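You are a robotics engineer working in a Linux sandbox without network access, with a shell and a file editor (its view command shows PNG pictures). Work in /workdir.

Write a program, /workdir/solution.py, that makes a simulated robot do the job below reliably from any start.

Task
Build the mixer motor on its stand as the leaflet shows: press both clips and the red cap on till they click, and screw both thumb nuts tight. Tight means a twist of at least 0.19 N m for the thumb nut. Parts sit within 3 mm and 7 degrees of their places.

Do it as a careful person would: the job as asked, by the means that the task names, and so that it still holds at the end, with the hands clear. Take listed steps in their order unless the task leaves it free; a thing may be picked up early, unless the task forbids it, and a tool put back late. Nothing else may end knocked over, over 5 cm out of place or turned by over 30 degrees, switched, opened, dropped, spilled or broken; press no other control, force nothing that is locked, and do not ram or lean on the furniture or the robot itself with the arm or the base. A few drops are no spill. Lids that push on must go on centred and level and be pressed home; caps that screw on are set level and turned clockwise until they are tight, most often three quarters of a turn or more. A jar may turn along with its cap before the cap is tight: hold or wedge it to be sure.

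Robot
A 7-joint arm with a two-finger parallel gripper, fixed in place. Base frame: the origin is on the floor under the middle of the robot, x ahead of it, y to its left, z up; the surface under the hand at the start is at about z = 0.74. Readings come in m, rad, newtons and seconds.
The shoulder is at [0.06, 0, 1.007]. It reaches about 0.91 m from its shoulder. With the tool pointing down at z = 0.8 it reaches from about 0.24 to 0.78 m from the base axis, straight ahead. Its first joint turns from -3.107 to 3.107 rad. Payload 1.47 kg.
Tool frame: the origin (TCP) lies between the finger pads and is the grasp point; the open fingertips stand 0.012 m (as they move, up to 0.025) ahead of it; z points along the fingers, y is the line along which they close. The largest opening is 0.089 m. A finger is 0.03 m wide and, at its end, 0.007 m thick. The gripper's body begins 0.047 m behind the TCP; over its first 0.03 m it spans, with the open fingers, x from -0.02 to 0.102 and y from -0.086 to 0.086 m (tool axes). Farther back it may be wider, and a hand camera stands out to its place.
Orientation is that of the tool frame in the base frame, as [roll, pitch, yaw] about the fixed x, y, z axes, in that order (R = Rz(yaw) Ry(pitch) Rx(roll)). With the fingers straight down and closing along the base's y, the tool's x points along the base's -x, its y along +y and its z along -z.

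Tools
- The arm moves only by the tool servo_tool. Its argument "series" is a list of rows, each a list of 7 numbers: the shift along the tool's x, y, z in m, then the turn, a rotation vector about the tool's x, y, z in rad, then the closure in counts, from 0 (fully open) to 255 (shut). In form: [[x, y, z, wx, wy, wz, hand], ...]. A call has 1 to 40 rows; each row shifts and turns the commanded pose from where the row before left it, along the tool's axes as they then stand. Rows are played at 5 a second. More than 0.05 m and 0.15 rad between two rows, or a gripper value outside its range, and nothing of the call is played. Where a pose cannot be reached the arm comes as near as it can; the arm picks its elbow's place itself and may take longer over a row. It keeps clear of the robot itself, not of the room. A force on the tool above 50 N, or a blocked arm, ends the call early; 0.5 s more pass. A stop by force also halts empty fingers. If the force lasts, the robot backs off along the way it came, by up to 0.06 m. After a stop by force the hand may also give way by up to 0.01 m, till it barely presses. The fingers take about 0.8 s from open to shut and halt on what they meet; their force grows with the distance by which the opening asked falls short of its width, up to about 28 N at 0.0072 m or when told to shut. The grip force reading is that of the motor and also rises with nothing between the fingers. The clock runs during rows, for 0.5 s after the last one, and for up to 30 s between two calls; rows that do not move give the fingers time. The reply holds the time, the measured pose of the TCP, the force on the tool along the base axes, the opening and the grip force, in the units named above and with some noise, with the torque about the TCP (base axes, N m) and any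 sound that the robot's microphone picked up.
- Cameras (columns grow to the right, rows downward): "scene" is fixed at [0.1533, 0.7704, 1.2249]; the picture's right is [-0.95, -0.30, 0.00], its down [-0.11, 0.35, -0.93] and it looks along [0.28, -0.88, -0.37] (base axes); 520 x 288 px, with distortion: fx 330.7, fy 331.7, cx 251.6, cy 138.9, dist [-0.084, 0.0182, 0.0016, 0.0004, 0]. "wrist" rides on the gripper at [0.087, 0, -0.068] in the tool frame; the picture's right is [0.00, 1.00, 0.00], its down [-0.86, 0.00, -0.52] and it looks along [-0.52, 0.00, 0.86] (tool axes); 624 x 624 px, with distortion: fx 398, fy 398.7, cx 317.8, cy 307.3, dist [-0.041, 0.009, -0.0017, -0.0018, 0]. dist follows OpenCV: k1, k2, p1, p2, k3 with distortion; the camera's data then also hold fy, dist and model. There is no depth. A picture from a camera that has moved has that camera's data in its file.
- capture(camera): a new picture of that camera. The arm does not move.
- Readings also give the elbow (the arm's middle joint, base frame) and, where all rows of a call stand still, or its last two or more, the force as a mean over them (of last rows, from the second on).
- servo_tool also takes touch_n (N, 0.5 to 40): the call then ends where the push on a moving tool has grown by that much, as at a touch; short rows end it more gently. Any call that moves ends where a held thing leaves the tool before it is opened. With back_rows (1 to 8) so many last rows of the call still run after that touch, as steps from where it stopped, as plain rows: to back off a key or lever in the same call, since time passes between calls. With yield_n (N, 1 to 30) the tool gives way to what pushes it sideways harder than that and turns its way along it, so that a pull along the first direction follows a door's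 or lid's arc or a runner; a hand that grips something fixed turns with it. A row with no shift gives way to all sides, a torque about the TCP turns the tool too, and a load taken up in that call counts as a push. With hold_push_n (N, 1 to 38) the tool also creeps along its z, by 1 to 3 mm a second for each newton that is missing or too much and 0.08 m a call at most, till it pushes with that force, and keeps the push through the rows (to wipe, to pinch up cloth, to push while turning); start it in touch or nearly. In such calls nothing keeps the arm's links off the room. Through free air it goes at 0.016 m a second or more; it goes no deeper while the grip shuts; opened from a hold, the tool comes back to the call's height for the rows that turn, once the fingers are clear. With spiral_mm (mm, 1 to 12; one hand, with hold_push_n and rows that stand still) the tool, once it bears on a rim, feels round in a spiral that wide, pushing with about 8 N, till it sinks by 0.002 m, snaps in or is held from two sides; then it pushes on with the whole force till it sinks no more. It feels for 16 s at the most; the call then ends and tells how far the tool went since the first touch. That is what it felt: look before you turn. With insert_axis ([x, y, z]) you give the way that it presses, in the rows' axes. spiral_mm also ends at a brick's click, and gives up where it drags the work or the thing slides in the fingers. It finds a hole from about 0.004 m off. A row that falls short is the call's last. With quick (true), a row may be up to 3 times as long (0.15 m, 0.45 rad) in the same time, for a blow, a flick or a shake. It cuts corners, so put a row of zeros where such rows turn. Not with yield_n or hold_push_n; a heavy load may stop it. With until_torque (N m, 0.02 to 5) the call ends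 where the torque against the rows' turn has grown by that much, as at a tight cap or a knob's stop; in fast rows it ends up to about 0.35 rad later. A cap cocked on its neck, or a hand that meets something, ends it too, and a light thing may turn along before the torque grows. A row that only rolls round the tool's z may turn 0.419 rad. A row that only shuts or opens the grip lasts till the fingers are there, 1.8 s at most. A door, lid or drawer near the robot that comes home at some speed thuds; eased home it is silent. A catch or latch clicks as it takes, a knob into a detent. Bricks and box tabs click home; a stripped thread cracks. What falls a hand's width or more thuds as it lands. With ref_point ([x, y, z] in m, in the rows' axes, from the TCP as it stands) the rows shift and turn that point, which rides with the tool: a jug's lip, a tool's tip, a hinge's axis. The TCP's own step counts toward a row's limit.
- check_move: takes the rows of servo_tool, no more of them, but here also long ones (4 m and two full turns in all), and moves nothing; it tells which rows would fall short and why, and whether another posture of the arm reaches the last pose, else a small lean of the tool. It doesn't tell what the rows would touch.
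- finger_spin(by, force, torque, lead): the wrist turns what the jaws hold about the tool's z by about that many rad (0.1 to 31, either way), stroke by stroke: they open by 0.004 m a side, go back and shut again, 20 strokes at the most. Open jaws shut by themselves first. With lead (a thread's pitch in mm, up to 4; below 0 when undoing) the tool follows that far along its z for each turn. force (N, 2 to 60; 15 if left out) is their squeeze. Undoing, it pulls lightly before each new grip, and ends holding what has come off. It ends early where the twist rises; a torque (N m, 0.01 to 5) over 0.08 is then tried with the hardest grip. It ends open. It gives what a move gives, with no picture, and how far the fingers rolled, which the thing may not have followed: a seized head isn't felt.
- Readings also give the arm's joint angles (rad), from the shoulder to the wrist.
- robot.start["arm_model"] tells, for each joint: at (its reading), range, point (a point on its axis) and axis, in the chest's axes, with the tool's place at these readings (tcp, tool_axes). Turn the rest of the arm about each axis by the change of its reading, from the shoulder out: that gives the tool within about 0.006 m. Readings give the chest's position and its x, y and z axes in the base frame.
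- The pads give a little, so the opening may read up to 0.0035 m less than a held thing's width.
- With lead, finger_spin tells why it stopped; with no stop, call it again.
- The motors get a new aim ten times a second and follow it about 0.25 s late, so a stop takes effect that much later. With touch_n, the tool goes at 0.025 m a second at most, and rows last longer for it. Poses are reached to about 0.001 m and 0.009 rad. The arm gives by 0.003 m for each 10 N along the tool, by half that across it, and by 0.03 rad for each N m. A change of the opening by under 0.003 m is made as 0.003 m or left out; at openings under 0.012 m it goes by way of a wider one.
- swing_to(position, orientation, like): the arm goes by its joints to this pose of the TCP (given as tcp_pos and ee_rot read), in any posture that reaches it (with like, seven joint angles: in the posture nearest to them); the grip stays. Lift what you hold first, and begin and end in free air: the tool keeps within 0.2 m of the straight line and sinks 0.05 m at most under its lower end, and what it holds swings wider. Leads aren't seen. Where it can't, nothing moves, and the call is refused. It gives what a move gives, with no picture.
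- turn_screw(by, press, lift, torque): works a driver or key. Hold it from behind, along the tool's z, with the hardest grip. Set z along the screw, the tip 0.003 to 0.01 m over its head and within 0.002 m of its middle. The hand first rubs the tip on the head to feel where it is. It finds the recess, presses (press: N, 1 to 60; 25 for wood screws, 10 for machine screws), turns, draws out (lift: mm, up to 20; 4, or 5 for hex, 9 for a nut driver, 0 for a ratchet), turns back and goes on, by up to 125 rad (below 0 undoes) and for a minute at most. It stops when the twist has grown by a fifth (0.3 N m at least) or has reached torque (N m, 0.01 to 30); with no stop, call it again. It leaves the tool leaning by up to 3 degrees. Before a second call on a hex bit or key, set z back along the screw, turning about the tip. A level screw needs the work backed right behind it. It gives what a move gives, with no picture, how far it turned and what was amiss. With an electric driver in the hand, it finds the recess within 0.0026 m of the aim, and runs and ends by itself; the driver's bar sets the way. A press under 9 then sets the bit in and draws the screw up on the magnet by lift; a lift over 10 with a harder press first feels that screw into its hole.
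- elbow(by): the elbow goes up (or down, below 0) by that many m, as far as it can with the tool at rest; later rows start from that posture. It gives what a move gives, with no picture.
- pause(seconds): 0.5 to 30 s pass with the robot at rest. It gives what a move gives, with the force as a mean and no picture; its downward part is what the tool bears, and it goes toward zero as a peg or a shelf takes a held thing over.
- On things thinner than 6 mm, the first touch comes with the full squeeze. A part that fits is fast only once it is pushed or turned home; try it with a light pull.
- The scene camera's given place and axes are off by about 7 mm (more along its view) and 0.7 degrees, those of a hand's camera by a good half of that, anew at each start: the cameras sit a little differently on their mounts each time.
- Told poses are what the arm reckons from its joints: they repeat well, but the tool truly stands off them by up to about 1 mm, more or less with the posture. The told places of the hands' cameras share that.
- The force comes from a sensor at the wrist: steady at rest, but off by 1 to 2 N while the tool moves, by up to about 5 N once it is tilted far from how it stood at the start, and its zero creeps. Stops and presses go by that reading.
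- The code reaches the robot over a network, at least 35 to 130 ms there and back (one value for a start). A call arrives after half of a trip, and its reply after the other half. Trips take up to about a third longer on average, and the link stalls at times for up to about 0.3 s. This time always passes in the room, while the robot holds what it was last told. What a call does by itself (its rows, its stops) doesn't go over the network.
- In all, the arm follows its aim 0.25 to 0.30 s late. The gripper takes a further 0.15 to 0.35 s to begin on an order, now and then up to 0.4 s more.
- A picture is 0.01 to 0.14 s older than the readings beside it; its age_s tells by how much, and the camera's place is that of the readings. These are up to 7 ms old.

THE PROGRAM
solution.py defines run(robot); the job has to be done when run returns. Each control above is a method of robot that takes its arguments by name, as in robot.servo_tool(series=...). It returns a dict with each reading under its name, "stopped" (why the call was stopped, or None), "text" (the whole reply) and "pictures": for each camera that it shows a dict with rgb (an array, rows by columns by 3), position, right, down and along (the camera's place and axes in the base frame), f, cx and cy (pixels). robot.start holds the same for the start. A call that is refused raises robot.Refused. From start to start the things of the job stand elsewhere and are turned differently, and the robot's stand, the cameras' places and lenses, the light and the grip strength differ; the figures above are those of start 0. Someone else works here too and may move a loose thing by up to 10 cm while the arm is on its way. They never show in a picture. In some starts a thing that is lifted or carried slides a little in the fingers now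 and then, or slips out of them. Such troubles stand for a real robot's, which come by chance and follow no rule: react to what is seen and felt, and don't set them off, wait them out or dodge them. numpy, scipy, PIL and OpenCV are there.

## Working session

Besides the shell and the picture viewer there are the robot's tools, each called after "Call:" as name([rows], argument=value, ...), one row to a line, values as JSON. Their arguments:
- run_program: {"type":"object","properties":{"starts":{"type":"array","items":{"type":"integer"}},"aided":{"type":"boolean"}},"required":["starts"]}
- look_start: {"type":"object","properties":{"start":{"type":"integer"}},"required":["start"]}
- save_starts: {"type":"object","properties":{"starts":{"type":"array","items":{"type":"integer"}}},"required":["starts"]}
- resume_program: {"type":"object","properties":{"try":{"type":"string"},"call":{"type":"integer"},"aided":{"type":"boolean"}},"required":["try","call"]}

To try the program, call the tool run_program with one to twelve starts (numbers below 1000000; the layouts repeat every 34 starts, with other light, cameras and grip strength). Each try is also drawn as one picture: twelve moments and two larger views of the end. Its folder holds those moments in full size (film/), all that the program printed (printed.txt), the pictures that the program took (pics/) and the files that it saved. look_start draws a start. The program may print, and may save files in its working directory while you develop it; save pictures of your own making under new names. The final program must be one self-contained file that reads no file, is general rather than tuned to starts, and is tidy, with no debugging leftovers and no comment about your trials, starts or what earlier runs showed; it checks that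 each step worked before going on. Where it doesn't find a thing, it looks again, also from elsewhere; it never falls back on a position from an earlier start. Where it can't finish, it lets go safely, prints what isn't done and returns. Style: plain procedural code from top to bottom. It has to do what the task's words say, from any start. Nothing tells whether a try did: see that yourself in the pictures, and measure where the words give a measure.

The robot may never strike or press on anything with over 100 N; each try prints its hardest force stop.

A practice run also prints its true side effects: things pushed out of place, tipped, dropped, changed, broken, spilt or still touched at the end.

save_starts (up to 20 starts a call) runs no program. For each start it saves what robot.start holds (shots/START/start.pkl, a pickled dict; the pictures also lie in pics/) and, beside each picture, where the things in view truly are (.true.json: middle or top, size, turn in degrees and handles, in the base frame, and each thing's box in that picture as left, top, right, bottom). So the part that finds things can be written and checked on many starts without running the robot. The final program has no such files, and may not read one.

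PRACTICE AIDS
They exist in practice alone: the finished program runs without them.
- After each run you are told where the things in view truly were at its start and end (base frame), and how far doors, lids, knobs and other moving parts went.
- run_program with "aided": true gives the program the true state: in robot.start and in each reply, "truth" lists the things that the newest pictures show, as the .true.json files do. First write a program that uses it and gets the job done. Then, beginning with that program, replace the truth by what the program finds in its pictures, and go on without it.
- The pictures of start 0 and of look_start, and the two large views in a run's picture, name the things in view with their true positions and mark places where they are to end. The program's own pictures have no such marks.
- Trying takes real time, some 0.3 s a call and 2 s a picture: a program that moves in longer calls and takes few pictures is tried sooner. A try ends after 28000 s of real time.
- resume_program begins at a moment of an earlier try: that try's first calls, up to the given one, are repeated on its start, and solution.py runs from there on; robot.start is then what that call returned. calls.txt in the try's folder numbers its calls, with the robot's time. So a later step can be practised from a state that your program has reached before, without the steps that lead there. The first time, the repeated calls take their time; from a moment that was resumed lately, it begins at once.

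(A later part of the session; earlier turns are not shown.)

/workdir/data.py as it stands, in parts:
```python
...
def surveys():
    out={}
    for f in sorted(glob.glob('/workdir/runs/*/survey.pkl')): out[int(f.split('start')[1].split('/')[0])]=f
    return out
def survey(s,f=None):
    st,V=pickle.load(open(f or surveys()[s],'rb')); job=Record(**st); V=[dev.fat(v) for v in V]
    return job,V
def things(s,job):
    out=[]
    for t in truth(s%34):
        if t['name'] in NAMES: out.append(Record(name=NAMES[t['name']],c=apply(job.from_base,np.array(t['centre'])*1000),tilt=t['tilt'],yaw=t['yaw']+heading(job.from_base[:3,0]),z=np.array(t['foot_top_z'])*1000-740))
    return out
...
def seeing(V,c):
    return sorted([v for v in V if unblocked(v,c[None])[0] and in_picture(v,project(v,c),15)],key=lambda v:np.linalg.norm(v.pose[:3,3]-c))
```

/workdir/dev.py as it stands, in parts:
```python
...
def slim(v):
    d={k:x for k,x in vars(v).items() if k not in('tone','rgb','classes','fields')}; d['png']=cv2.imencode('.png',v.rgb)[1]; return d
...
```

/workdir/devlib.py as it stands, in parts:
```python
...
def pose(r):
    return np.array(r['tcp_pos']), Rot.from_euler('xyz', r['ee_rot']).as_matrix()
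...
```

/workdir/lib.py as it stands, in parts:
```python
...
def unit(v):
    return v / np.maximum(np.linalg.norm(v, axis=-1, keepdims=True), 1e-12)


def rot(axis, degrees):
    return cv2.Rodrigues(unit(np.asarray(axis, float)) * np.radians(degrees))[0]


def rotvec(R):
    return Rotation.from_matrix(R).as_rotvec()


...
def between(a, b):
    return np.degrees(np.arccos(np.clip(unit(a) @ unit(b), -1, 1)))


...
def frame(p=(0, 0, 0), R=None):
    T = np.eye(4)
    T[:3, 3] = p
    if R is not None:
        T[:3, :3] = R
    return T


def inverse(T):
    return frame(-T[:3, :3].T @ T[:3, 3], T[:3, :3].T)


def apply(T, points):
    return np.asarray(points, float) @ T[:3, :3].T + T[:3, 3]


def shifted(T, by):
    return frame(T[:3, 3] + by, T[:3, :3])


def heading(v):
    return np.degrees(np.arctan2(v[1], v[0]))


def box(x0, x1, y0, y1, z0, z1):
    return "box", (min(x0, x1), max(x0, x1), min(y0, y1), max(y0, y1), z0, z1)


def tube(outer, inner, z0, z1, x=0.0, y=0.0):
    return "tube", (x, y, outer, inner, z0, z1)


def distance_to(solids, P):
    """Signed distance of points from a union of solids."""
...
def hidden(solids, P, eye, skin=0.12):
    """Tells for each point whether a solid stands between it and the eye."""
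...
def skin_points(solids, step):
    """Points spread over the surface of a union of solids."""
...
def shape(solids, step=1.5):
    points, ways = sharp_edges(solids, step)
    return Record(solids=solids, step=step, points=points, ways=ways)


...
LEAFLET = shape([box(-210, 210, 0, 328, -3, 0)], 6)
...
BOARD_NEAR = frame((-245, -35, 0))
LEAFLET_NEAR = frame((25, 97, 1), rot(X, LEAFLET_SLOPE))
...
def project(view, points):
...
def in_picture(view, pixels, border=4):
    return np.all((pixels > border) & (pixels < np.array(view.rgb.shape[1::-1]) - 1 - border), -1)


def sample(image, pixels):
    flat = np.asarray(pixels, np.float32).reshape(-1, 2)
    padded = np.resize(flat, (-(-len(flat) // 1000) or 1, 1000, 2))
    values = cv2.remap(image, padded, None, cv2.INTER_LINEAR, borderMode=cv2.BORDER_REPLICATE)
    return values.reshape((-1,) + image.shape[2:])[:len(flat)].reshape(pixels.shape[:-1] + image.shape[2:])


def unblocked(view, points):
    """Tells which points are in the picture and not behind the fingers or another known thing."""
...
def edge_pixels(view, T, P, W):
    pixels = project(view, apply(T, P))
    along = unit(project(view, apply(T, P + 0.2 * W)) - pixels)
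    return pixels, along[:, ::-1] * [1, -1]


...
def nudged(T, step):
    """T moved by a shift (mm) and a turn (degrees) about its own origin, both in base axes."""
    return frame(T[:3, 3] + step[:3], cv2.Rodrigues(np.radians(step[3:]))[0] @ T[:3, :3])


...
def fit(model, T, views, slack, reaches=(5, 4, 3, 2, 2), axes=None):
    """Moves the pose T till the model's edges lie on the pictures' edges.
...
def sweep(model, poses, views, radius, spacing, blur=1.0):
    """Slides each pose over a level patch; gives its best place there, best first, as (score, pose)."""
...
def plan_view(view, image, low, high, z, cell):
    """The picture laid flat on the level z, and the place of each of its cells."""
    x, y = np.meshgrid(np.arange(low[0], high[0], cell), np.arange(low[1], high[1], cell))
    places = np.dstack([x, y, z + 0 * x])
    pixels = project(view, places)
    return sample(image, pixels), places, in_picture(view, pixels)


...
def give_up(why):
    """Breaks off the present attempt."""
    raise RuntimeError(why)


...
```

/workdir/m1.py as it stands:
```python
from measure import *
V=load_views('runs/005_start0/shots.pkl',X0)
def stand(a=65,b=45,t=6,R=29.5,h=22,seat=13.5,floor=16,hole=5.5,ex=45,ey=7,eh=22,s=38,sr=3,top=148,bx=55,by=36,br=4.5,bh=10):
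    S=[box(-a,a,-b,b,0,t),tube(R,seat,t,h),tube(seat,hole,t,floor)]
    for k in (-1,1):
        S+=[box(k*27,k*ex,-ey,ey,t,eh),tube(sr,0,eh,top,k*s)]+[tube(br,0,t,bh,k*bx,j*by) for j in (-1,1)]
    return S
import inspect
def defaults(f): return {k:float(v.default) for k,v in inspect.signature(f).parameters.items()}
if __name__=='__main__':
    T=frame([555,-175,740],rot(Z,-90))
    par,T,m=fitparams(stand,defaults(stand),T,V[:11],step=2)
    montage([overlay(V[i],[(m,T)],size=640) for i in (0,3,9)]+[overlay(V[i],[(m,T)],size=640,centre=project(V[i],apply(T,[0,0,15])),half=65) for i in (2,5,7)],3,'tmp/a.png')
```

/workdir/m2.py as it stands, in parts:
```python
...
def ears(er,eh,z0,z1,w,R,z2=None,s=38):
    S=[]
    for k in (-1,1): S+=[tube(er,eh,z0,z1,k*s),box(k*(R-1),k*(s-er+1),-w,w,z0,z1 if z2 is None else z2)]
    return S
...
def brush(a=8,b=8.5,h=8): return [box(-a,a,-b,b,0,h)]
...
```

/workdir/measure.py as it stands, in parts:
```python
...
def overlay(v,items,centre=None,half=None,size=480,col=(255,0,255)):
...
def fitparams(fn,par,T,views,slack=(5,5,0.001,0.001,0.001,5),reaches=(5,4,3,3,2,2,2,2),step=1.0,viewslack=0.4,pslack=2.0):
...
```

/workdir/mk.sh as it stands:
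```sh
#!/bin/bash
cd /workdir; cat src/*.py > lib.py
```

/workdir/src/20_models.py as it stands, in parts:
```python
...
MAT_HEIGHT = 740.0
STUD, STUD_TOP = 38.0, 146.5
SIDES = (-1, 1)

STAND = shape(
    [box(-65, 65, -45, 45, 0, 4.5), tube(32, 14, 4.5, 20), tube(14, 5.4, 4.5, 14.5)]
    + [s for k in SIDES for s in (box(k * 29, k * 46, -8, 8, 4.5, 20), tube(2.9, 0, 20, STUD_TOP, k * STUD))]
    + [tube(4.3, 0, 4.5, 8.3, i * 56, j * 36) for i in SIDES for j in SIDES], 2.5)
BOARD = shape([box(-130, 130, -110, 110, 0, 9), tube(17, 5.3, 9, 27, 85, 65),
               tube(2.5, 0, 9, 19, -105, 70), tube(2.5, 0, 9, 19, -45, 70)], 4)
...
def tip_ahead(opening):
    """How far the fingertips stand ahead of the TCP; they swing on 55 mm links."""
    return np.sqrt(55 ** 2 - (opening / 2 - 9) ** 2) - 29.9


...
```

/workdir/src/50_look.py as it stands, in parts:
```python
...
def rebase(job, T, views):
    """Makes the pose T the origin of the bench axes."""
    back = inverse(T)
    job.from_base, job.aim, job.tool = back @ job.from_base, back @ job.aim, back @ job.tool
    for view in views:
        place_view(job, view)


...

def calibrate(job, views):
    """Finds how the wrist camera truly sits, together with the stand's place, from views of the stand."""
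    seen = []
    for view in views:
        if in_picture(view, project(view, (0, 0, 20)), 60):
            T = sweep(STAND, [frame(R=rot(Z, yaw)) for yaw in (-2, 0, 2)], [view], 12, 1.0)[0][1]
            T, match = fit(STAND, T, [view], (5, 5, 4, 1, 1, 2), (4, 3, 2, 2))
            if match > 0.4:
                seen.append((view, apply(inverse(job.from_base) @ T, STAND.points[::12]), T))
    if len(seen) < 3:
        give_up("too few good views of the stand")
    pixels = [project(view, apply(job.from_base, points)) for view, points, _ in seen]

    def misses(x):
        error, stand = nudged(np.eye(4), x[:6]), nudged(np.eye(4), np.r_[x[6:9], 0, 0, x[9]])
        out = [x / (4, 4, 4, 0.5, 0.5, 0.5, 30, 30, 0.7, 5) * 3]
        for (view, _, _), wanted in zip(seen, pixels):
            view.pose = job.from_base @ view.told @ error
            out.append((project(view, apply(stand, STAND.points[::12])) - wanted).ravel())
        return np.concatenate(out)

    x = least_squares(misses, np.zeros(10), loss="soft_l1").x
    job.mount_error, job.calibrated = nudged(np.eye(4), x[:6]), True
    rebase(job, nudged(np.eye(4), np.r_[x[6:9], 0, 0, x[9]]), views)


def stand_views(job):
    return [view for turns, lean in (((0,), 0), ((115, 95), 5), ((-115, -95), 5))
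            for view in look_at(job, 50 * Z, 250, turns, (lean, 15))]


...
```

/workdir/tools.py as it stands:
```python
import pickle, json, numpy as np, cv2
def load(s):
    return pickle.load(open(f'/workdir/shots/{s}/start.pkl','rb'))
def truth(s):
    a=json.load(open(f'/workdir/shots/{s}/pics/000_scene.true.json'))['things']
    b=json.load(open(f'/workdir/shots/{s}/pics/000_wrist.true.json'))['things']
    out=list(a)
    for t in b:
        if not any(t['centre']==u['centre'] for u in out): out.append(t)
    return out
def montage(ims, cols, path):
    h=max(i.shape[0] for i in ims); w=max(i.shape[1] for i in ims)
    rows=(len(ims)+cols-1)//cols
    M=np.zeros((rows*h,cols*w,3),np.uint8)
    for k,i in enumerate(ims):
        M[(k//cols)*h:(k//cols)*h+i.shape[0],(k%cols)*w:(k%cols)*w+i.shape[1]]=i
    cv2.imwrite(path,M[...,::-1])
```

```bash
cd /workdir && python3 - <<'E'
s=open('src/50_look.py').read()
a=s.index('def calibrate'); b=s.index('def stand_views')
s=s[:a]+'''def pad_edges(job, views):
    """Where the tip and the far edge of each open pad show: their middles on the hand, pixels and normals."""
    y, z = views[0].opening / 2 + 0.4, tip_ahead(views[0].opening)
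    camera = Record(**{**vars(views[0]), "pose": job.mount @ job.mount_error})
    tone, steps, found = np.mean([view.tone for view in views], (0, 3)), np.arange(-14, 14, 0.25), []
    for k, (a, b) in itertools.product(SIDES, [((10, y, z - 1.8), (-10, y, z - 1.8)), ((-14.9, y, z - 6), (-14.9, y, z - 30))]):
        P = np.linspace(a, b, 13) * (1, k, 1)
        pixels, normals = edge_pixels(camera, np.eye(4), P, k * unit(P[0] - P[1]))
        profile = sample(tone, pixels[:, None] + normals[:, None] * steps[:, None]).mean(0)
        found.append((P[6], pixels[6] + normals[6] * steps[2 + np.argmax(profile[4:] - profile[:-4])], normals[6]))
    return camera, *map(np.array, zip(*found))


def calibrate(job, views, with_pads):
    """Finds how the wrist camera truly sits, together with the stand's place, from views of the stand."""
    seen, marks = [], STAND.points[::12]
    for view in views:
        if in_picture(view, project(view, (0, 0, 20)), 60):
            T = sweep(STAND, [frame(R=rot(Z, yaw)) for yaw in (-2, 0, 2)], [view], 4 if with_pads else 12, 1.0)[0][1]
            T, match = fit(STAND, T, [view], (5, 5, 4, 1, 1, 2), (4, 3, 2, 2))
            if match > 0.4:
                seen.append((view, project(view, apply(T, marks))))
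    if len(seen) < 3:
        give_up("too few good views of the stand")
    camera, pads, pixels, normals = pad_edges(job, views)

    def misses(x):
        error, stand = nudged(np.eye(4), x[:6]), nudged(np.eye(4), np.r_[x[6:9], 0, 0, x[9]])
        camera.pose = job.mount @ error
        out = [x[:6] / (4, 4, 4, 0.5, 0.5, 0.5), [x[10]]]
        out += [((project(camera, pads) - pixels) * normals).sum(1) * with_pads] * 40
        for view, wanted in seen:
            view.pose = job.from_base @ view.told @ error
            out.append((project(view, apply(stand, marks * (1 + x[10] / 100))) - wanted).ravel())
        return np.concatenate(out)

    x = least_squares(misses, np.zeros(11), loss="soft_l1", f_scale=0.4).x
    job.mount_error, job.calibrated = nudged(np.eye(4), x[:6]), True
    rebase(job, nudged(np.eye(4), np.r_[x[6:9], 0, 0, x[9]]), views)
    return x


'''+s[b:]
open('src/50_look.py','w').write(s)
s=open('src/20_models.py').read()
s=s.replace("STUD, STUD_TOP = 38.0, 146.5","STUD, STUD_TOP = 38.0, 148.0")
a=s.index('STAND = shape'); b=s.index('BOARD = ')
s=s[:a]+'''STAND = shape(
    [box(-65, 65, -45, 45, 0, 6), tube(32, 14, 6, 22), tube(14, 5.4, 6, 16)]
    + [s for k in SIDES for s in (box(k * 29, k * 46, -8, 8, 6, 22), tube(2.9, 0, 22, STUD_TOP, k * STUD))]
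    + [tube(4.3, 0, 6, 10, i * 56, j * 36) for i in SIDES for j in SIDES], 2.5)
'''+s[b:]
open('src/20_models.py','w').write(s)
E
./mk.sh; cat > recal.py <<'E'
from data import *
from multiprocessing import Pool
def one(s):
    job,V=survey(s,surveys()[s])
    calibrate(job,V,False); x=calibrate(job,V,True)
    pickle.dump((vars(job),[dev.slim(v) for v in V]),open(f'tmp/sv{s}.pkl','wb'))
    return s,job.mount_error[:3,3].round(1),(rotvec(job.mount_error[:3,:3])*1e3).round(1),inverse(job.from_base)[:3,3].round(1),x[10].round(2)
if __name__=='__main__':
    for r in Pool(2).map(one,sorted(surveys())): print(*r)
E
sed -i "s#st,V=pickle.load(open(f or surveys()\[s\],'rb'))#st,V=pickle.load(open(f or f'/workdir/tmp/sv{s}.pkl','rb'))#" data.py
time python3 recal.py
cat > t7.py <<'E'
from data import *
import m1, measure, io, contextlib
R=[]
for s in sorted(surveys()):
    job,V=survey(s); V=[v for v in V if in_picture(v, project(v, (0, 0, 20)), 60)]
    with contextlib.redirect_stdout(io.StringIO()):
        par,T,m=measure.fitparams(m1.stand,dict(a=65,b=45,t=6,R=32,h=22,seat=14,floor=16,hole=5.4,ex=46,ey=8,eh=22,s=38,sr=2.9,top=148,bx=56,by=36,br=4.3,bh=10),frame((0,0,740-inverse(job.from_base)[2,3])),V,step=2,reaches=(3,2,2,2),viewslack=0.2)
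    R.append(list(par.values()))
print({k:f'{m:.2f}±{d:.2f}' for k,m,d in zip(par,np.median(R,0),np.std(R,0))})
E
python3 t7.py
```

```text
0 [-0.7 -1.1  0.5] [ 8.1  7.9 -1.6] [ 555.3 -175.1  739.5] -0.26
1 [-1.2  1.1  2. ] [-6.9  5.1  0.2] [516.1 198.3 739.1] -0.23
7 [ 4.4 -1.4  2.8] [ 1.8 -8.2 -2.2] [445.5 339.  738.6] -0.1
10 [-2.8 -4.2 -2.2] [1.5 3.2 5. ] [551.9 232.6 739.7] -0.36
11 [ 2.5 -1.2 -2. ] [-4.6  7.9  2.3] [586.8 197.8 739.9] -0.36
15 [ 4.  -0.6 -0.2] [-5.4 -0.5 -5.3] [516.6 198.3 740.4] -0.31
16 [1.2 1.6 3.6] [-5.5  3.1 -1.9] [454.1 -75.1 738.8] -0.15
21 [5.  0.3 5.1] [3.7 0.9 5.5] [551.4 233.1 740. ] -0.28
25 [ 4.7  1.7 -8.8] [ 0.6  7.8 -9.5] [445.4 338.6 740.1] -0.36
26 [ 1.9  0.1 -3.1] [ 4.6 -6.6  9.9] [553.  233.6 740.8] -0.36
30 [3.9 1.4 1.6] [-1.6  6.3 -3.5] [516.9 268.3 740.9] -0.52
31 [-0.4 -1.5 -0.4] [-0.7 -2.8 -1.5] [621.9 304.8 740. ] -0.29
32 [-1.7  1.4 -1.1] [-3.4 10.3  1.2] [480.5 304.1 740. ] -0.45
{'a': '64.83±0.10', 'b': '44.69±0.08', 't': '5.70±0.65', 'R': '31.90±0.06', 'h': '22.26±0.69', 'seat': '14.17±0.13', 'floor': '15.97±0.77', 'hole': '5.34±0.08', 'ex': '46.08±0.14', 'ey': '7.87±0.12', 'eh': '21.33±0.50', 's': '38.03±0.07', 'sr': '2.82±0.04', 'top': '147.66±1.00', 'bx': '56.09±0.10', 'by': '36.04±0.05', 'br': '4.27±0.06', 'bh': '9.95±0.64'}
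real	0m15.467s
user	0m28.693s
sys	0m1.451s
```

```bash
cd /workdir && cat > t8.py <<'E'
from data import *
import measure, io, contextlib
from measure import overlay
def board(a=130,b=110,t=9,R=15,r=5.3,h=27,x=85,y=65,p1=-105,p2=-45,py=70,pr=2.5,ph=19): return [box(-a,a,-b,b,0,t),tube(R,r,t,h,x,y),tube(pr,0,t,ph,p1,py),tube(pr,0,t,ph,p2,py)]
ims=[]
for s in sorted(surveys()):
    job,V=survey(s)
    tr={t['name']:t for t in truth(s)}
    for v in V: v.blockers=v.blockers[:1]
    o=[]
    for n in ('motor parts board','motor leaflet'):
        if n in tr: o.append((apply(job.from_base,np.array(tr[n]['centre'])*1e3).round(0),round(tr[n]['yaw']+heading(job.from_base[:3,0]))))
    m=shape(board()[:1],4)
    T=sweep(m,[BOARD_NEAR@frame(R=rot(Z,a)) for a in range(-4,5)],V[4:7],16,2,2)[0][1]
    T,match=fit(m,T,V,(5,5,.01,.01,.01,2))
    L=sweep(LEAFLET,[shifted(frame(R=rot(Z,a))@frame(R=LEAFLET_NEAR[:3,:3]),LEAFLET_NEAR[:3,3]) for a in range(-4,5)],V[5:8],16,2,2)[0][1]
    L,ml=fit(LEAFLET,L,V,(5,5,1,2,.01,2))
    print(s,T[:2,3].round(1),round(heading(T[:3,0]),1),round(match,2),L[:3,3].round(1),round(heading(L[:3,0]),1),round(between(L[:3,2],Z),1),round(ml,2),o)
    if s in(1,11):
        ims.append(plan_view(V[4],V[4].rgb,T[:2,3]-(140,20),T[:2,3]+(140,120),9,0.5)[0][::-1]); ims.append(overlay(V[0],[(LEAFLET,L)],size=560)[100:380])
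        print([ (inverse(T)@np.r_[v.pose[:3,3],1]).round() for v in V[4:5]])
montage(ims,2,'tmp/a.png')
E
python3 t8.py
```

```text
0 [-245.3  -35. ] -0.0 0.71 [33.2 95.2  1. ] -0.1 54.4 0.43 []
1 [-245.7  -34.9] -0.1 0.67 [26.7 90.9  1.1] 0.1 54.7 0.51 []
[array([-59., -46., 295.,   1.])]
7 [-245.6  -35.3] 0.0 0.65 [ 11.  100.5   4.8] -0.3 53.4 0.55 []
10 [-245.5  -34.5] -0.2 0.7 [26.7 92.6  5.1] -0.1 53.1 0.58 []
11 [-251.1  -52.6] -1.4 0.4 [34.7 86.3  0.6] 2.0 53.6 0.4 []
[array([-49., -27., 295.,   1.])]
15 [-245.2  -35.3] 0.0 0.77 [ 26.2 101.6   0.9] -0.0 55.5 0.5 []
16 [-245.7  -34.8] -0.1 0.73 [27.4 92.7  5. ] -0.1 53.4 0.54 []
21 [-245.4  -35.1] -0.0 0.7 [26.1 92.4  5.5] -0.1 54.0 0.62 []
25 [-245.1  -34.8] -0.1 0.73 [31.1 92.4  4.9] -0.1 53.1 0.53 []
26 [-245.4  -34.9] -0.1 0.66 [15.3 96.7  4.8] 1.0 53.1 0.51 []
30 [-252.6  -45.7] -1.9 0.29 [25.2 92.2  5.1] -0.1 53.8 0.5 []
31 [-245.5  -35.2] 0.0 0.75 [27.2 92.4  5.7] -0.0 52.9 0.65 []
32 [-245.2  -35. ] 0.0 0.72 [36.1 95.8  3.6] 0.2 54.5 0.45 []
```

View /workdir/tmp/a.png

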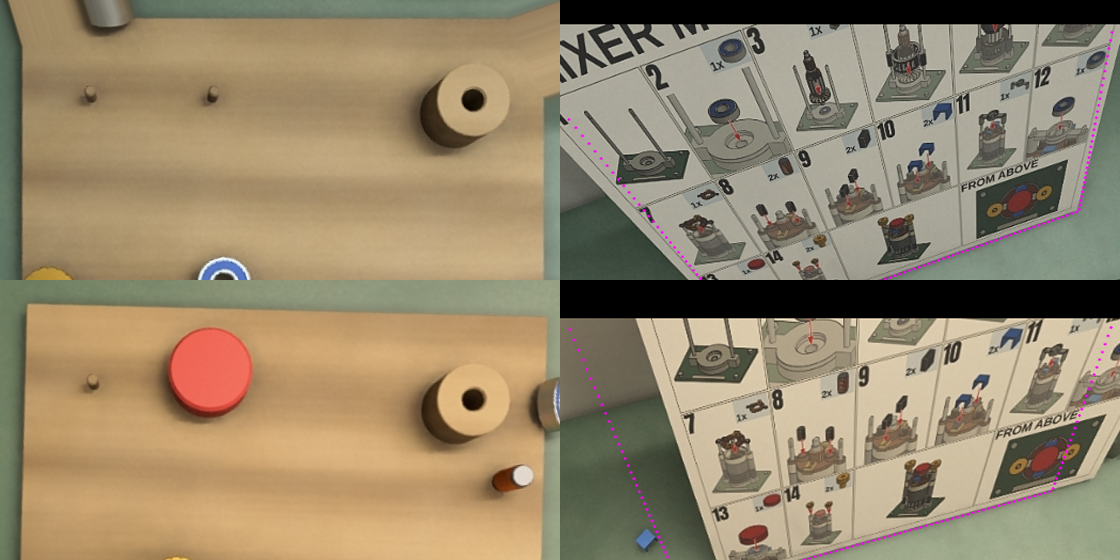

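```bash
cd /workdir
cat > t9.py <<'E'
from data import *
import measure, io, contextlib, inspect, m2, m3
from multiprocessing import Pool
def board(a=130,b=110,t=9,R=17,r=5.5,h=27,x=88,y=68,p1=-100,p2=-40,py=70,pr=2.5,ph=19): return [box(-a,a,-b,b,0,t),tube(R,r,t,h,x,y),tube(pr,0,t,ph,p1,py),tube(pr,0,t,ph,p2,py)]
F=dict(baffle=m2.baffle,collar=m2.collar,stator=m2.stator,bridge=m2.bridge,plate=m2.plate,nut=m2.nut,bearing=m2.bearing,choke=m2.choke,clip=m2.clip,cap=m2.cap,brush=lambda a=4,b=8.5,h=16:m2.brush(a,b,h),armature=m3.armature)
O=dict(stator=dict(z0=9,h=45,r=19.3),plate=dict(t=4,cx=21.6,cr=7.5,ci=5.8,ch=10.5,wi=5.2,wo=6.3,y1=31.4,bt=1.1),armature=dict(f0=20,f1=30),nut=dict(h0=16,R=12.6,r=6.2),bridge=dict(et=27),collar=dict(eh=3.6))
def defaults(f): return {k:float(v.default) for k,v in inspect.signature(f).parameters.items()}
def one(s):
    job,V=survey(s); out=[]
    for t in things(s,job)+[Record(name='board',tilt=0,c=np.array([-245,-35,0]),yaw=0,z=[0])]*(s not in(11,30)):
        if t.tilt or round(t.z[0]) not in (0,6,9): continue
        fn=F.get(t.name,board); par={**defaults(fn),**O.get(t.name,{})}; W=seeing(V,t.c)[:5]
        if len(W)<3: continue
        T=frame((*t.c[:2],round(t.z[0])),rot(Z,t.yaw))
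        W=[Record(**vars(v)) for v in W]
        for v in W: v.blockers=v.blockers+[(STAND.solids,np.eye(4))]
        T,_=fit(shape(fn(**par)),T,W,(2,2,.01,.01,.01,2),(3,2,2))
        with contextlib.redirect_stdout(io.StringIO()):
            par,T,m=measure.fitparams(fn,par,T,W,step=1.5 if fn is not board else 2,reaches=(3,2,2,2),viewslack=0.2)
        out.append((t.name,par,T[:2,3]-t.c[:2]))
    return out
if __name__=='__main__':
    R=sum(Pool(2).map(one,sorted(surveys())),[])
    for n in list(F)+['board']:
        A=[r for r in R if r[0]==n]; M=np.array([list(r[1].values()) for r in A])
        print(n,len(A),' '.join(f'{k}={m:.1f}±{d:.1f}' for k,m,d in zip(A[0][1],np.median(M,0),np.std(M,0))),'off',np.sqrt(np.mean([r[2]**2 for r in A])).round(2))
E
time python3 t9.py
```

```text
baffle 13 R=29.4±0.1 r=26.6±0.2 h=29.8±0.4 er=6.9±0.0 eh=3.2±0.1 w=4.1±0.1 s=38.0±0.1 off 0.75
collar 8 R=29.8±0.1 r=25.9±0.1 h=18.4±0.4 er=7.1±0.1 eh=3.0±0.1 w=4.3±0.2 s=38.0±0.1 off 0.75
stator 13 R=29.3±0.0 r=18.9±0.4 z0=10.0±0.4 h=45.5±0.4 er=6.8±0.1 eh=3.9±0.4 w=4.1±0.1 s=38.0±0.1 off 0.61
bridge 9 R=16.9±0.1 seat=14.1±0.5 hole=7.0±0.1 z0=22.6±1.2 floor=27.9±0.4 top=33.7±0.5 er=6.8±0.1 eh=3.1±0.1 et=27.6±0.4 w=5.9±0.1 a0=22.5±1.2 s=38.0±0.1 off 0.71
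plate 12 R=29.0±0.2 r=12.5±0.1 t=5.1±1.3 er=6.5±0.1 eh=4.4±0.2 w=3.8±0.1 s=38.0±0.2 cx=21.5±0.1 cr=6.7±0.2 ci=6.5±0.1 ch=10.6±0.6 tx=7.6±0.4 ty=32.4±0.4 y0=12.8±0.3 y1=31.6±0.4 wi=5.3±0.4 wo=6.1±0.5 wh=11.6±0.6 bt=1.3±0.6 off 0.71
nut 16 R=12.7±0.1 h0=17.4±0.5 r=5.9±0.3 hole=3.1±0.1 top=28.5±0.6 off 0.52
bearing 18 R=12.8±0.2 a=11.1±0.2 b=7.2±0.2 hole=5.1±0.2 h=8.5±0.3 off 0.54
choke 12 R=5.2±0.2 h=18.1±0.4 off 0.72
clip 16 a=8.7±0.1 b=6.4±0.1 h=13.5±0.5 t=0.1±0.2 leg=1.4±0.7 off 0.56
cap 2 R=19.8±0.1 r=19.1±0.3 h=13.7±0.9 c=12.8±0.1 off 0.24
brush 15 a=3.9±0.2 b=8.3±0.1 h=16.5±0.6 off 0.57
armature 6 fr=24.7±0.1 f0=22.4±0.5 f1=28.3±1.0 cr=17.3±0.1 c0=42.6±0.6 c1=80.5±0.4 wr=15.7±0.1 w1=88.6±0.5 mr=10.9±0.1 m0=97.2±1.1 m1=120.8±0.3 sr=6.1±0.2 s1=128.5±1.1 tr=4.9±0.3 top=139.6±1.0 off 0.67
board 11 a=129.9±0.1 b=109.8±0.1 t=9.6±0.3 R=17.1±0.3 r=5.2±0.5 h=26.9±0.4 x=87.3±0.2 y=66.6±0.9 p1=-99.8±0.4 p2=-40.0±0.2 py=69.4±0.4 pr=2.2±0.3 ph=17.5±0.7 off 0.29
real	0m22.464s
user	0m42.906s
sys	0m0.666s
```

```bash
cd /workdir && cat > t10.py <<'E'
from data import *
import m2,m3,t9
M=dict(
 baffle=[('dark',[tube(29.5,26.7,0,30)]+ears(0,30,3.3))],
 collar=[('collar',[tube(29.5,26,0,18)]+ears(0,18,3.3))],
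 stator=[('stator',[tube(29.4,19,9,45)]+ears(9,45,3.5))],
 bridge=[('bridge',m2.bridge(floor=27.5,et=27))],
 plate=[('plate',[tube(29.3,12.4,0,4)])],
 nut=[('brass',[tube(12.7,3.2,17,28),tube(6,3.2,0,17)])],
 bearing=[('blue',[tube(10.6,7.6,0,8)])],
 choke=[('copper',[tube(5.3,0,2,16)]),('dark',[tube(5.3,0,16,18)])],
 clip=[('blue',m2.clip(8.8,6.5,13,1.6,1.6))], cap=[('red',[tube(20,0,0,13)])], brush=[('dark',[box(-4,4,-8.4,8.4,0,16)])],
 armature=[('copper',[tube(11,0,97,120),tube(15,0,80,88)]),('stator',[tube(17.4,0,42,80)])])
S={}
def feat(v,ref): 
    c=np.log(cv2.GaussianBlur(v.rgb.astype(np.float32),(0,0),0.8)+10)-ref
    return np.dstack([c[...,0]-c[...,1],c[...,2]-c[...,1],c[...,1]])
for s in sorted(surveys()):
    job,V=survey(s); g=np.array([(x,y,0) for x in range(-430,430,12) for y in range(-195,90,12)],float)
    mat=g[(np.abs(g[:,0]+245)>150)|(np.abs(g[:,1]+35)>140)]; wood=g[(np.abs(g[:,0]+245)<110)&(np.abs(g[:,1]+35)<80)]+(0,0,9)
    cs=[sample(v.rgb,project(v,mat[unblocked(v,mat)])) for v in V[-6:]]
    ref=np.median(np.log(np.vstack(cs)+10.),0); print(s,(np.exp(ref)-10).round(),[int(np.median(c[:,1])) for c in cs])
    for v in V[-6:]:
        v.f=feat(v,ref).astype(np.float32)
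        for n,P in(('mat',mat),('wood',wood),('paper',apply(LEAFLET_NEAR,g[(np.abs(g[:,0])<130)&(g[:,1]>0)]))):
            P=P[unblocked(v,P)]
            if len(P): S.setdefault(n,[]).append(sample(v.f,project(v,P))[::6])
    for t in things(s,job):
        if t.tilt: continue
        T=frame((*t.c[:2],round(t.z[0])),rot(Z,t.yaw)); allS=sum([x[1] for x in M[t.name]],[]); W=seeing(V[-6:],t.c)
        if not W: continue
        T,_=fit(shape(allS),T,W,(2,2,.01,.01,.01,2),(3,2,2))
        for n,sol in M[t.name]:
            P=skin_points(sol,2); P=P[np.abs(distance_to(allS,P))<.1]
            for v in W:
                Q=apply(T,P[~hidden(allS,P,apply(inverse(T),v.pose[:3,3]))]); Q=Q[unblocked(v,Q)]
                m=np.zeros((624,624),np.uint8)
                for p in project(v,Q): cv2.circle(m,(int(p[0]+.5),int(p[1]+.5)),2,1,-1)
                m=cv2.erode(m,np.ones((3,3)),iterations=3 if t.name not in('bearing','baffle','collar') else 2); f=v.f[m>0]
                if len(f): S.setdefault(n if n!='dark' or t.name=='baffle' else 'brush',[]).append(f[np.random.choice(len(f),min(len(f),40))])
S={k:np.vstack(x) for k,x in S.items()}; pickle.dump(S,open('tmp/col.pkl','wb'))
col=dict(mat=(0,160,0),wood=(200,160,90),paper=(120,120,200),dark=(0,0,0),brush=(90,90,90),collar=(0,220,220),bridge=(255,0,255),stator=(150,100,160),plate=(130,60,20),brass=(220,220,0),blue=(0,0,255),copper=(255,120,0),red=(255,0,0))
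im=np.full((640,1400,3),255,np.uint8)
for i in range(-2,8): 
    for o in (0,700): cv2.line(im,(o+int(200+i*.25*280),0),(o+int(200+i*.25*280),640),(210,210,210)); cv2.putText(im,str(i*.25),(o+int(200+i*.25*280),635),0,.4,(0,0,0))
for i in range(-6,4): cv2.line(im,(0,int(220-i*.25*280)),(1400,int(220-i*.25*280)),(210,210,210)); cv2.putText(im,str(i*.25),(0,int(220-i*.25*280)),0,.4,(0,0,0)); cv2.putText(im,str(i*.5),(700,int(220-i*.25*280)),0,.4,(0,0,0))
for j,(k,f) in enumerate(S.items()):
    cv2.putText(im,k,(620,20+16*j),0,.5,col[k])
for it in range(900):
    for k,f in S.items():
        a=f[np.random.randint(len(f))]
        cv2.circle(im,(int(200+a[0]*280),int(220-a[1]*280)),1,col[k],-1); cv2.circle(im,(int(900+a[0]*280),int(220-a[2]*140)),1,col[k],-1)
cv2.imwrite('tmp/a.png',im[...,::-1])
E
time python3 t10.py
```

```text
0 [179. 190. 161.] [157, 154, 186, 165, 200, 208]
1 [129. 151. 129.] [122, 105, 147, 146, 172, 153]
7 [137. 150. 121.] [140, 120, 145, 140, 165, 165]
10 [136. 159. 139.] [138, 132, 146, 147, 179, 173]
11 [142. 155. 123.] [130, 110, 147, 137, 183, 175]
15 [175. 199. 177.] [171, 158, 189, 191, 210, 219]
16 [123. 143. 120.] [125, 129, 132, 135, 151, 175]
21 [146. 168. 137.] [159, 124, 173, 157, 173, 182]
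25 [126. 148. 117.] [139, 114, 145, 151, 159, 136]
26 [141. 168. 143.] [152, 135, 190, 151, 181, 168]
30 [132. 151. 125.] [133, 140, 142, 147, 165, 153]
31 [169. 184. 149.] [151, 156, 184, 178, 190, 182]
32 [145. 155. 125.] [132, 105, 145, 146, 184, 164]
real	0m7.242s
user	0m7.070s
sys	0m0.356s
```

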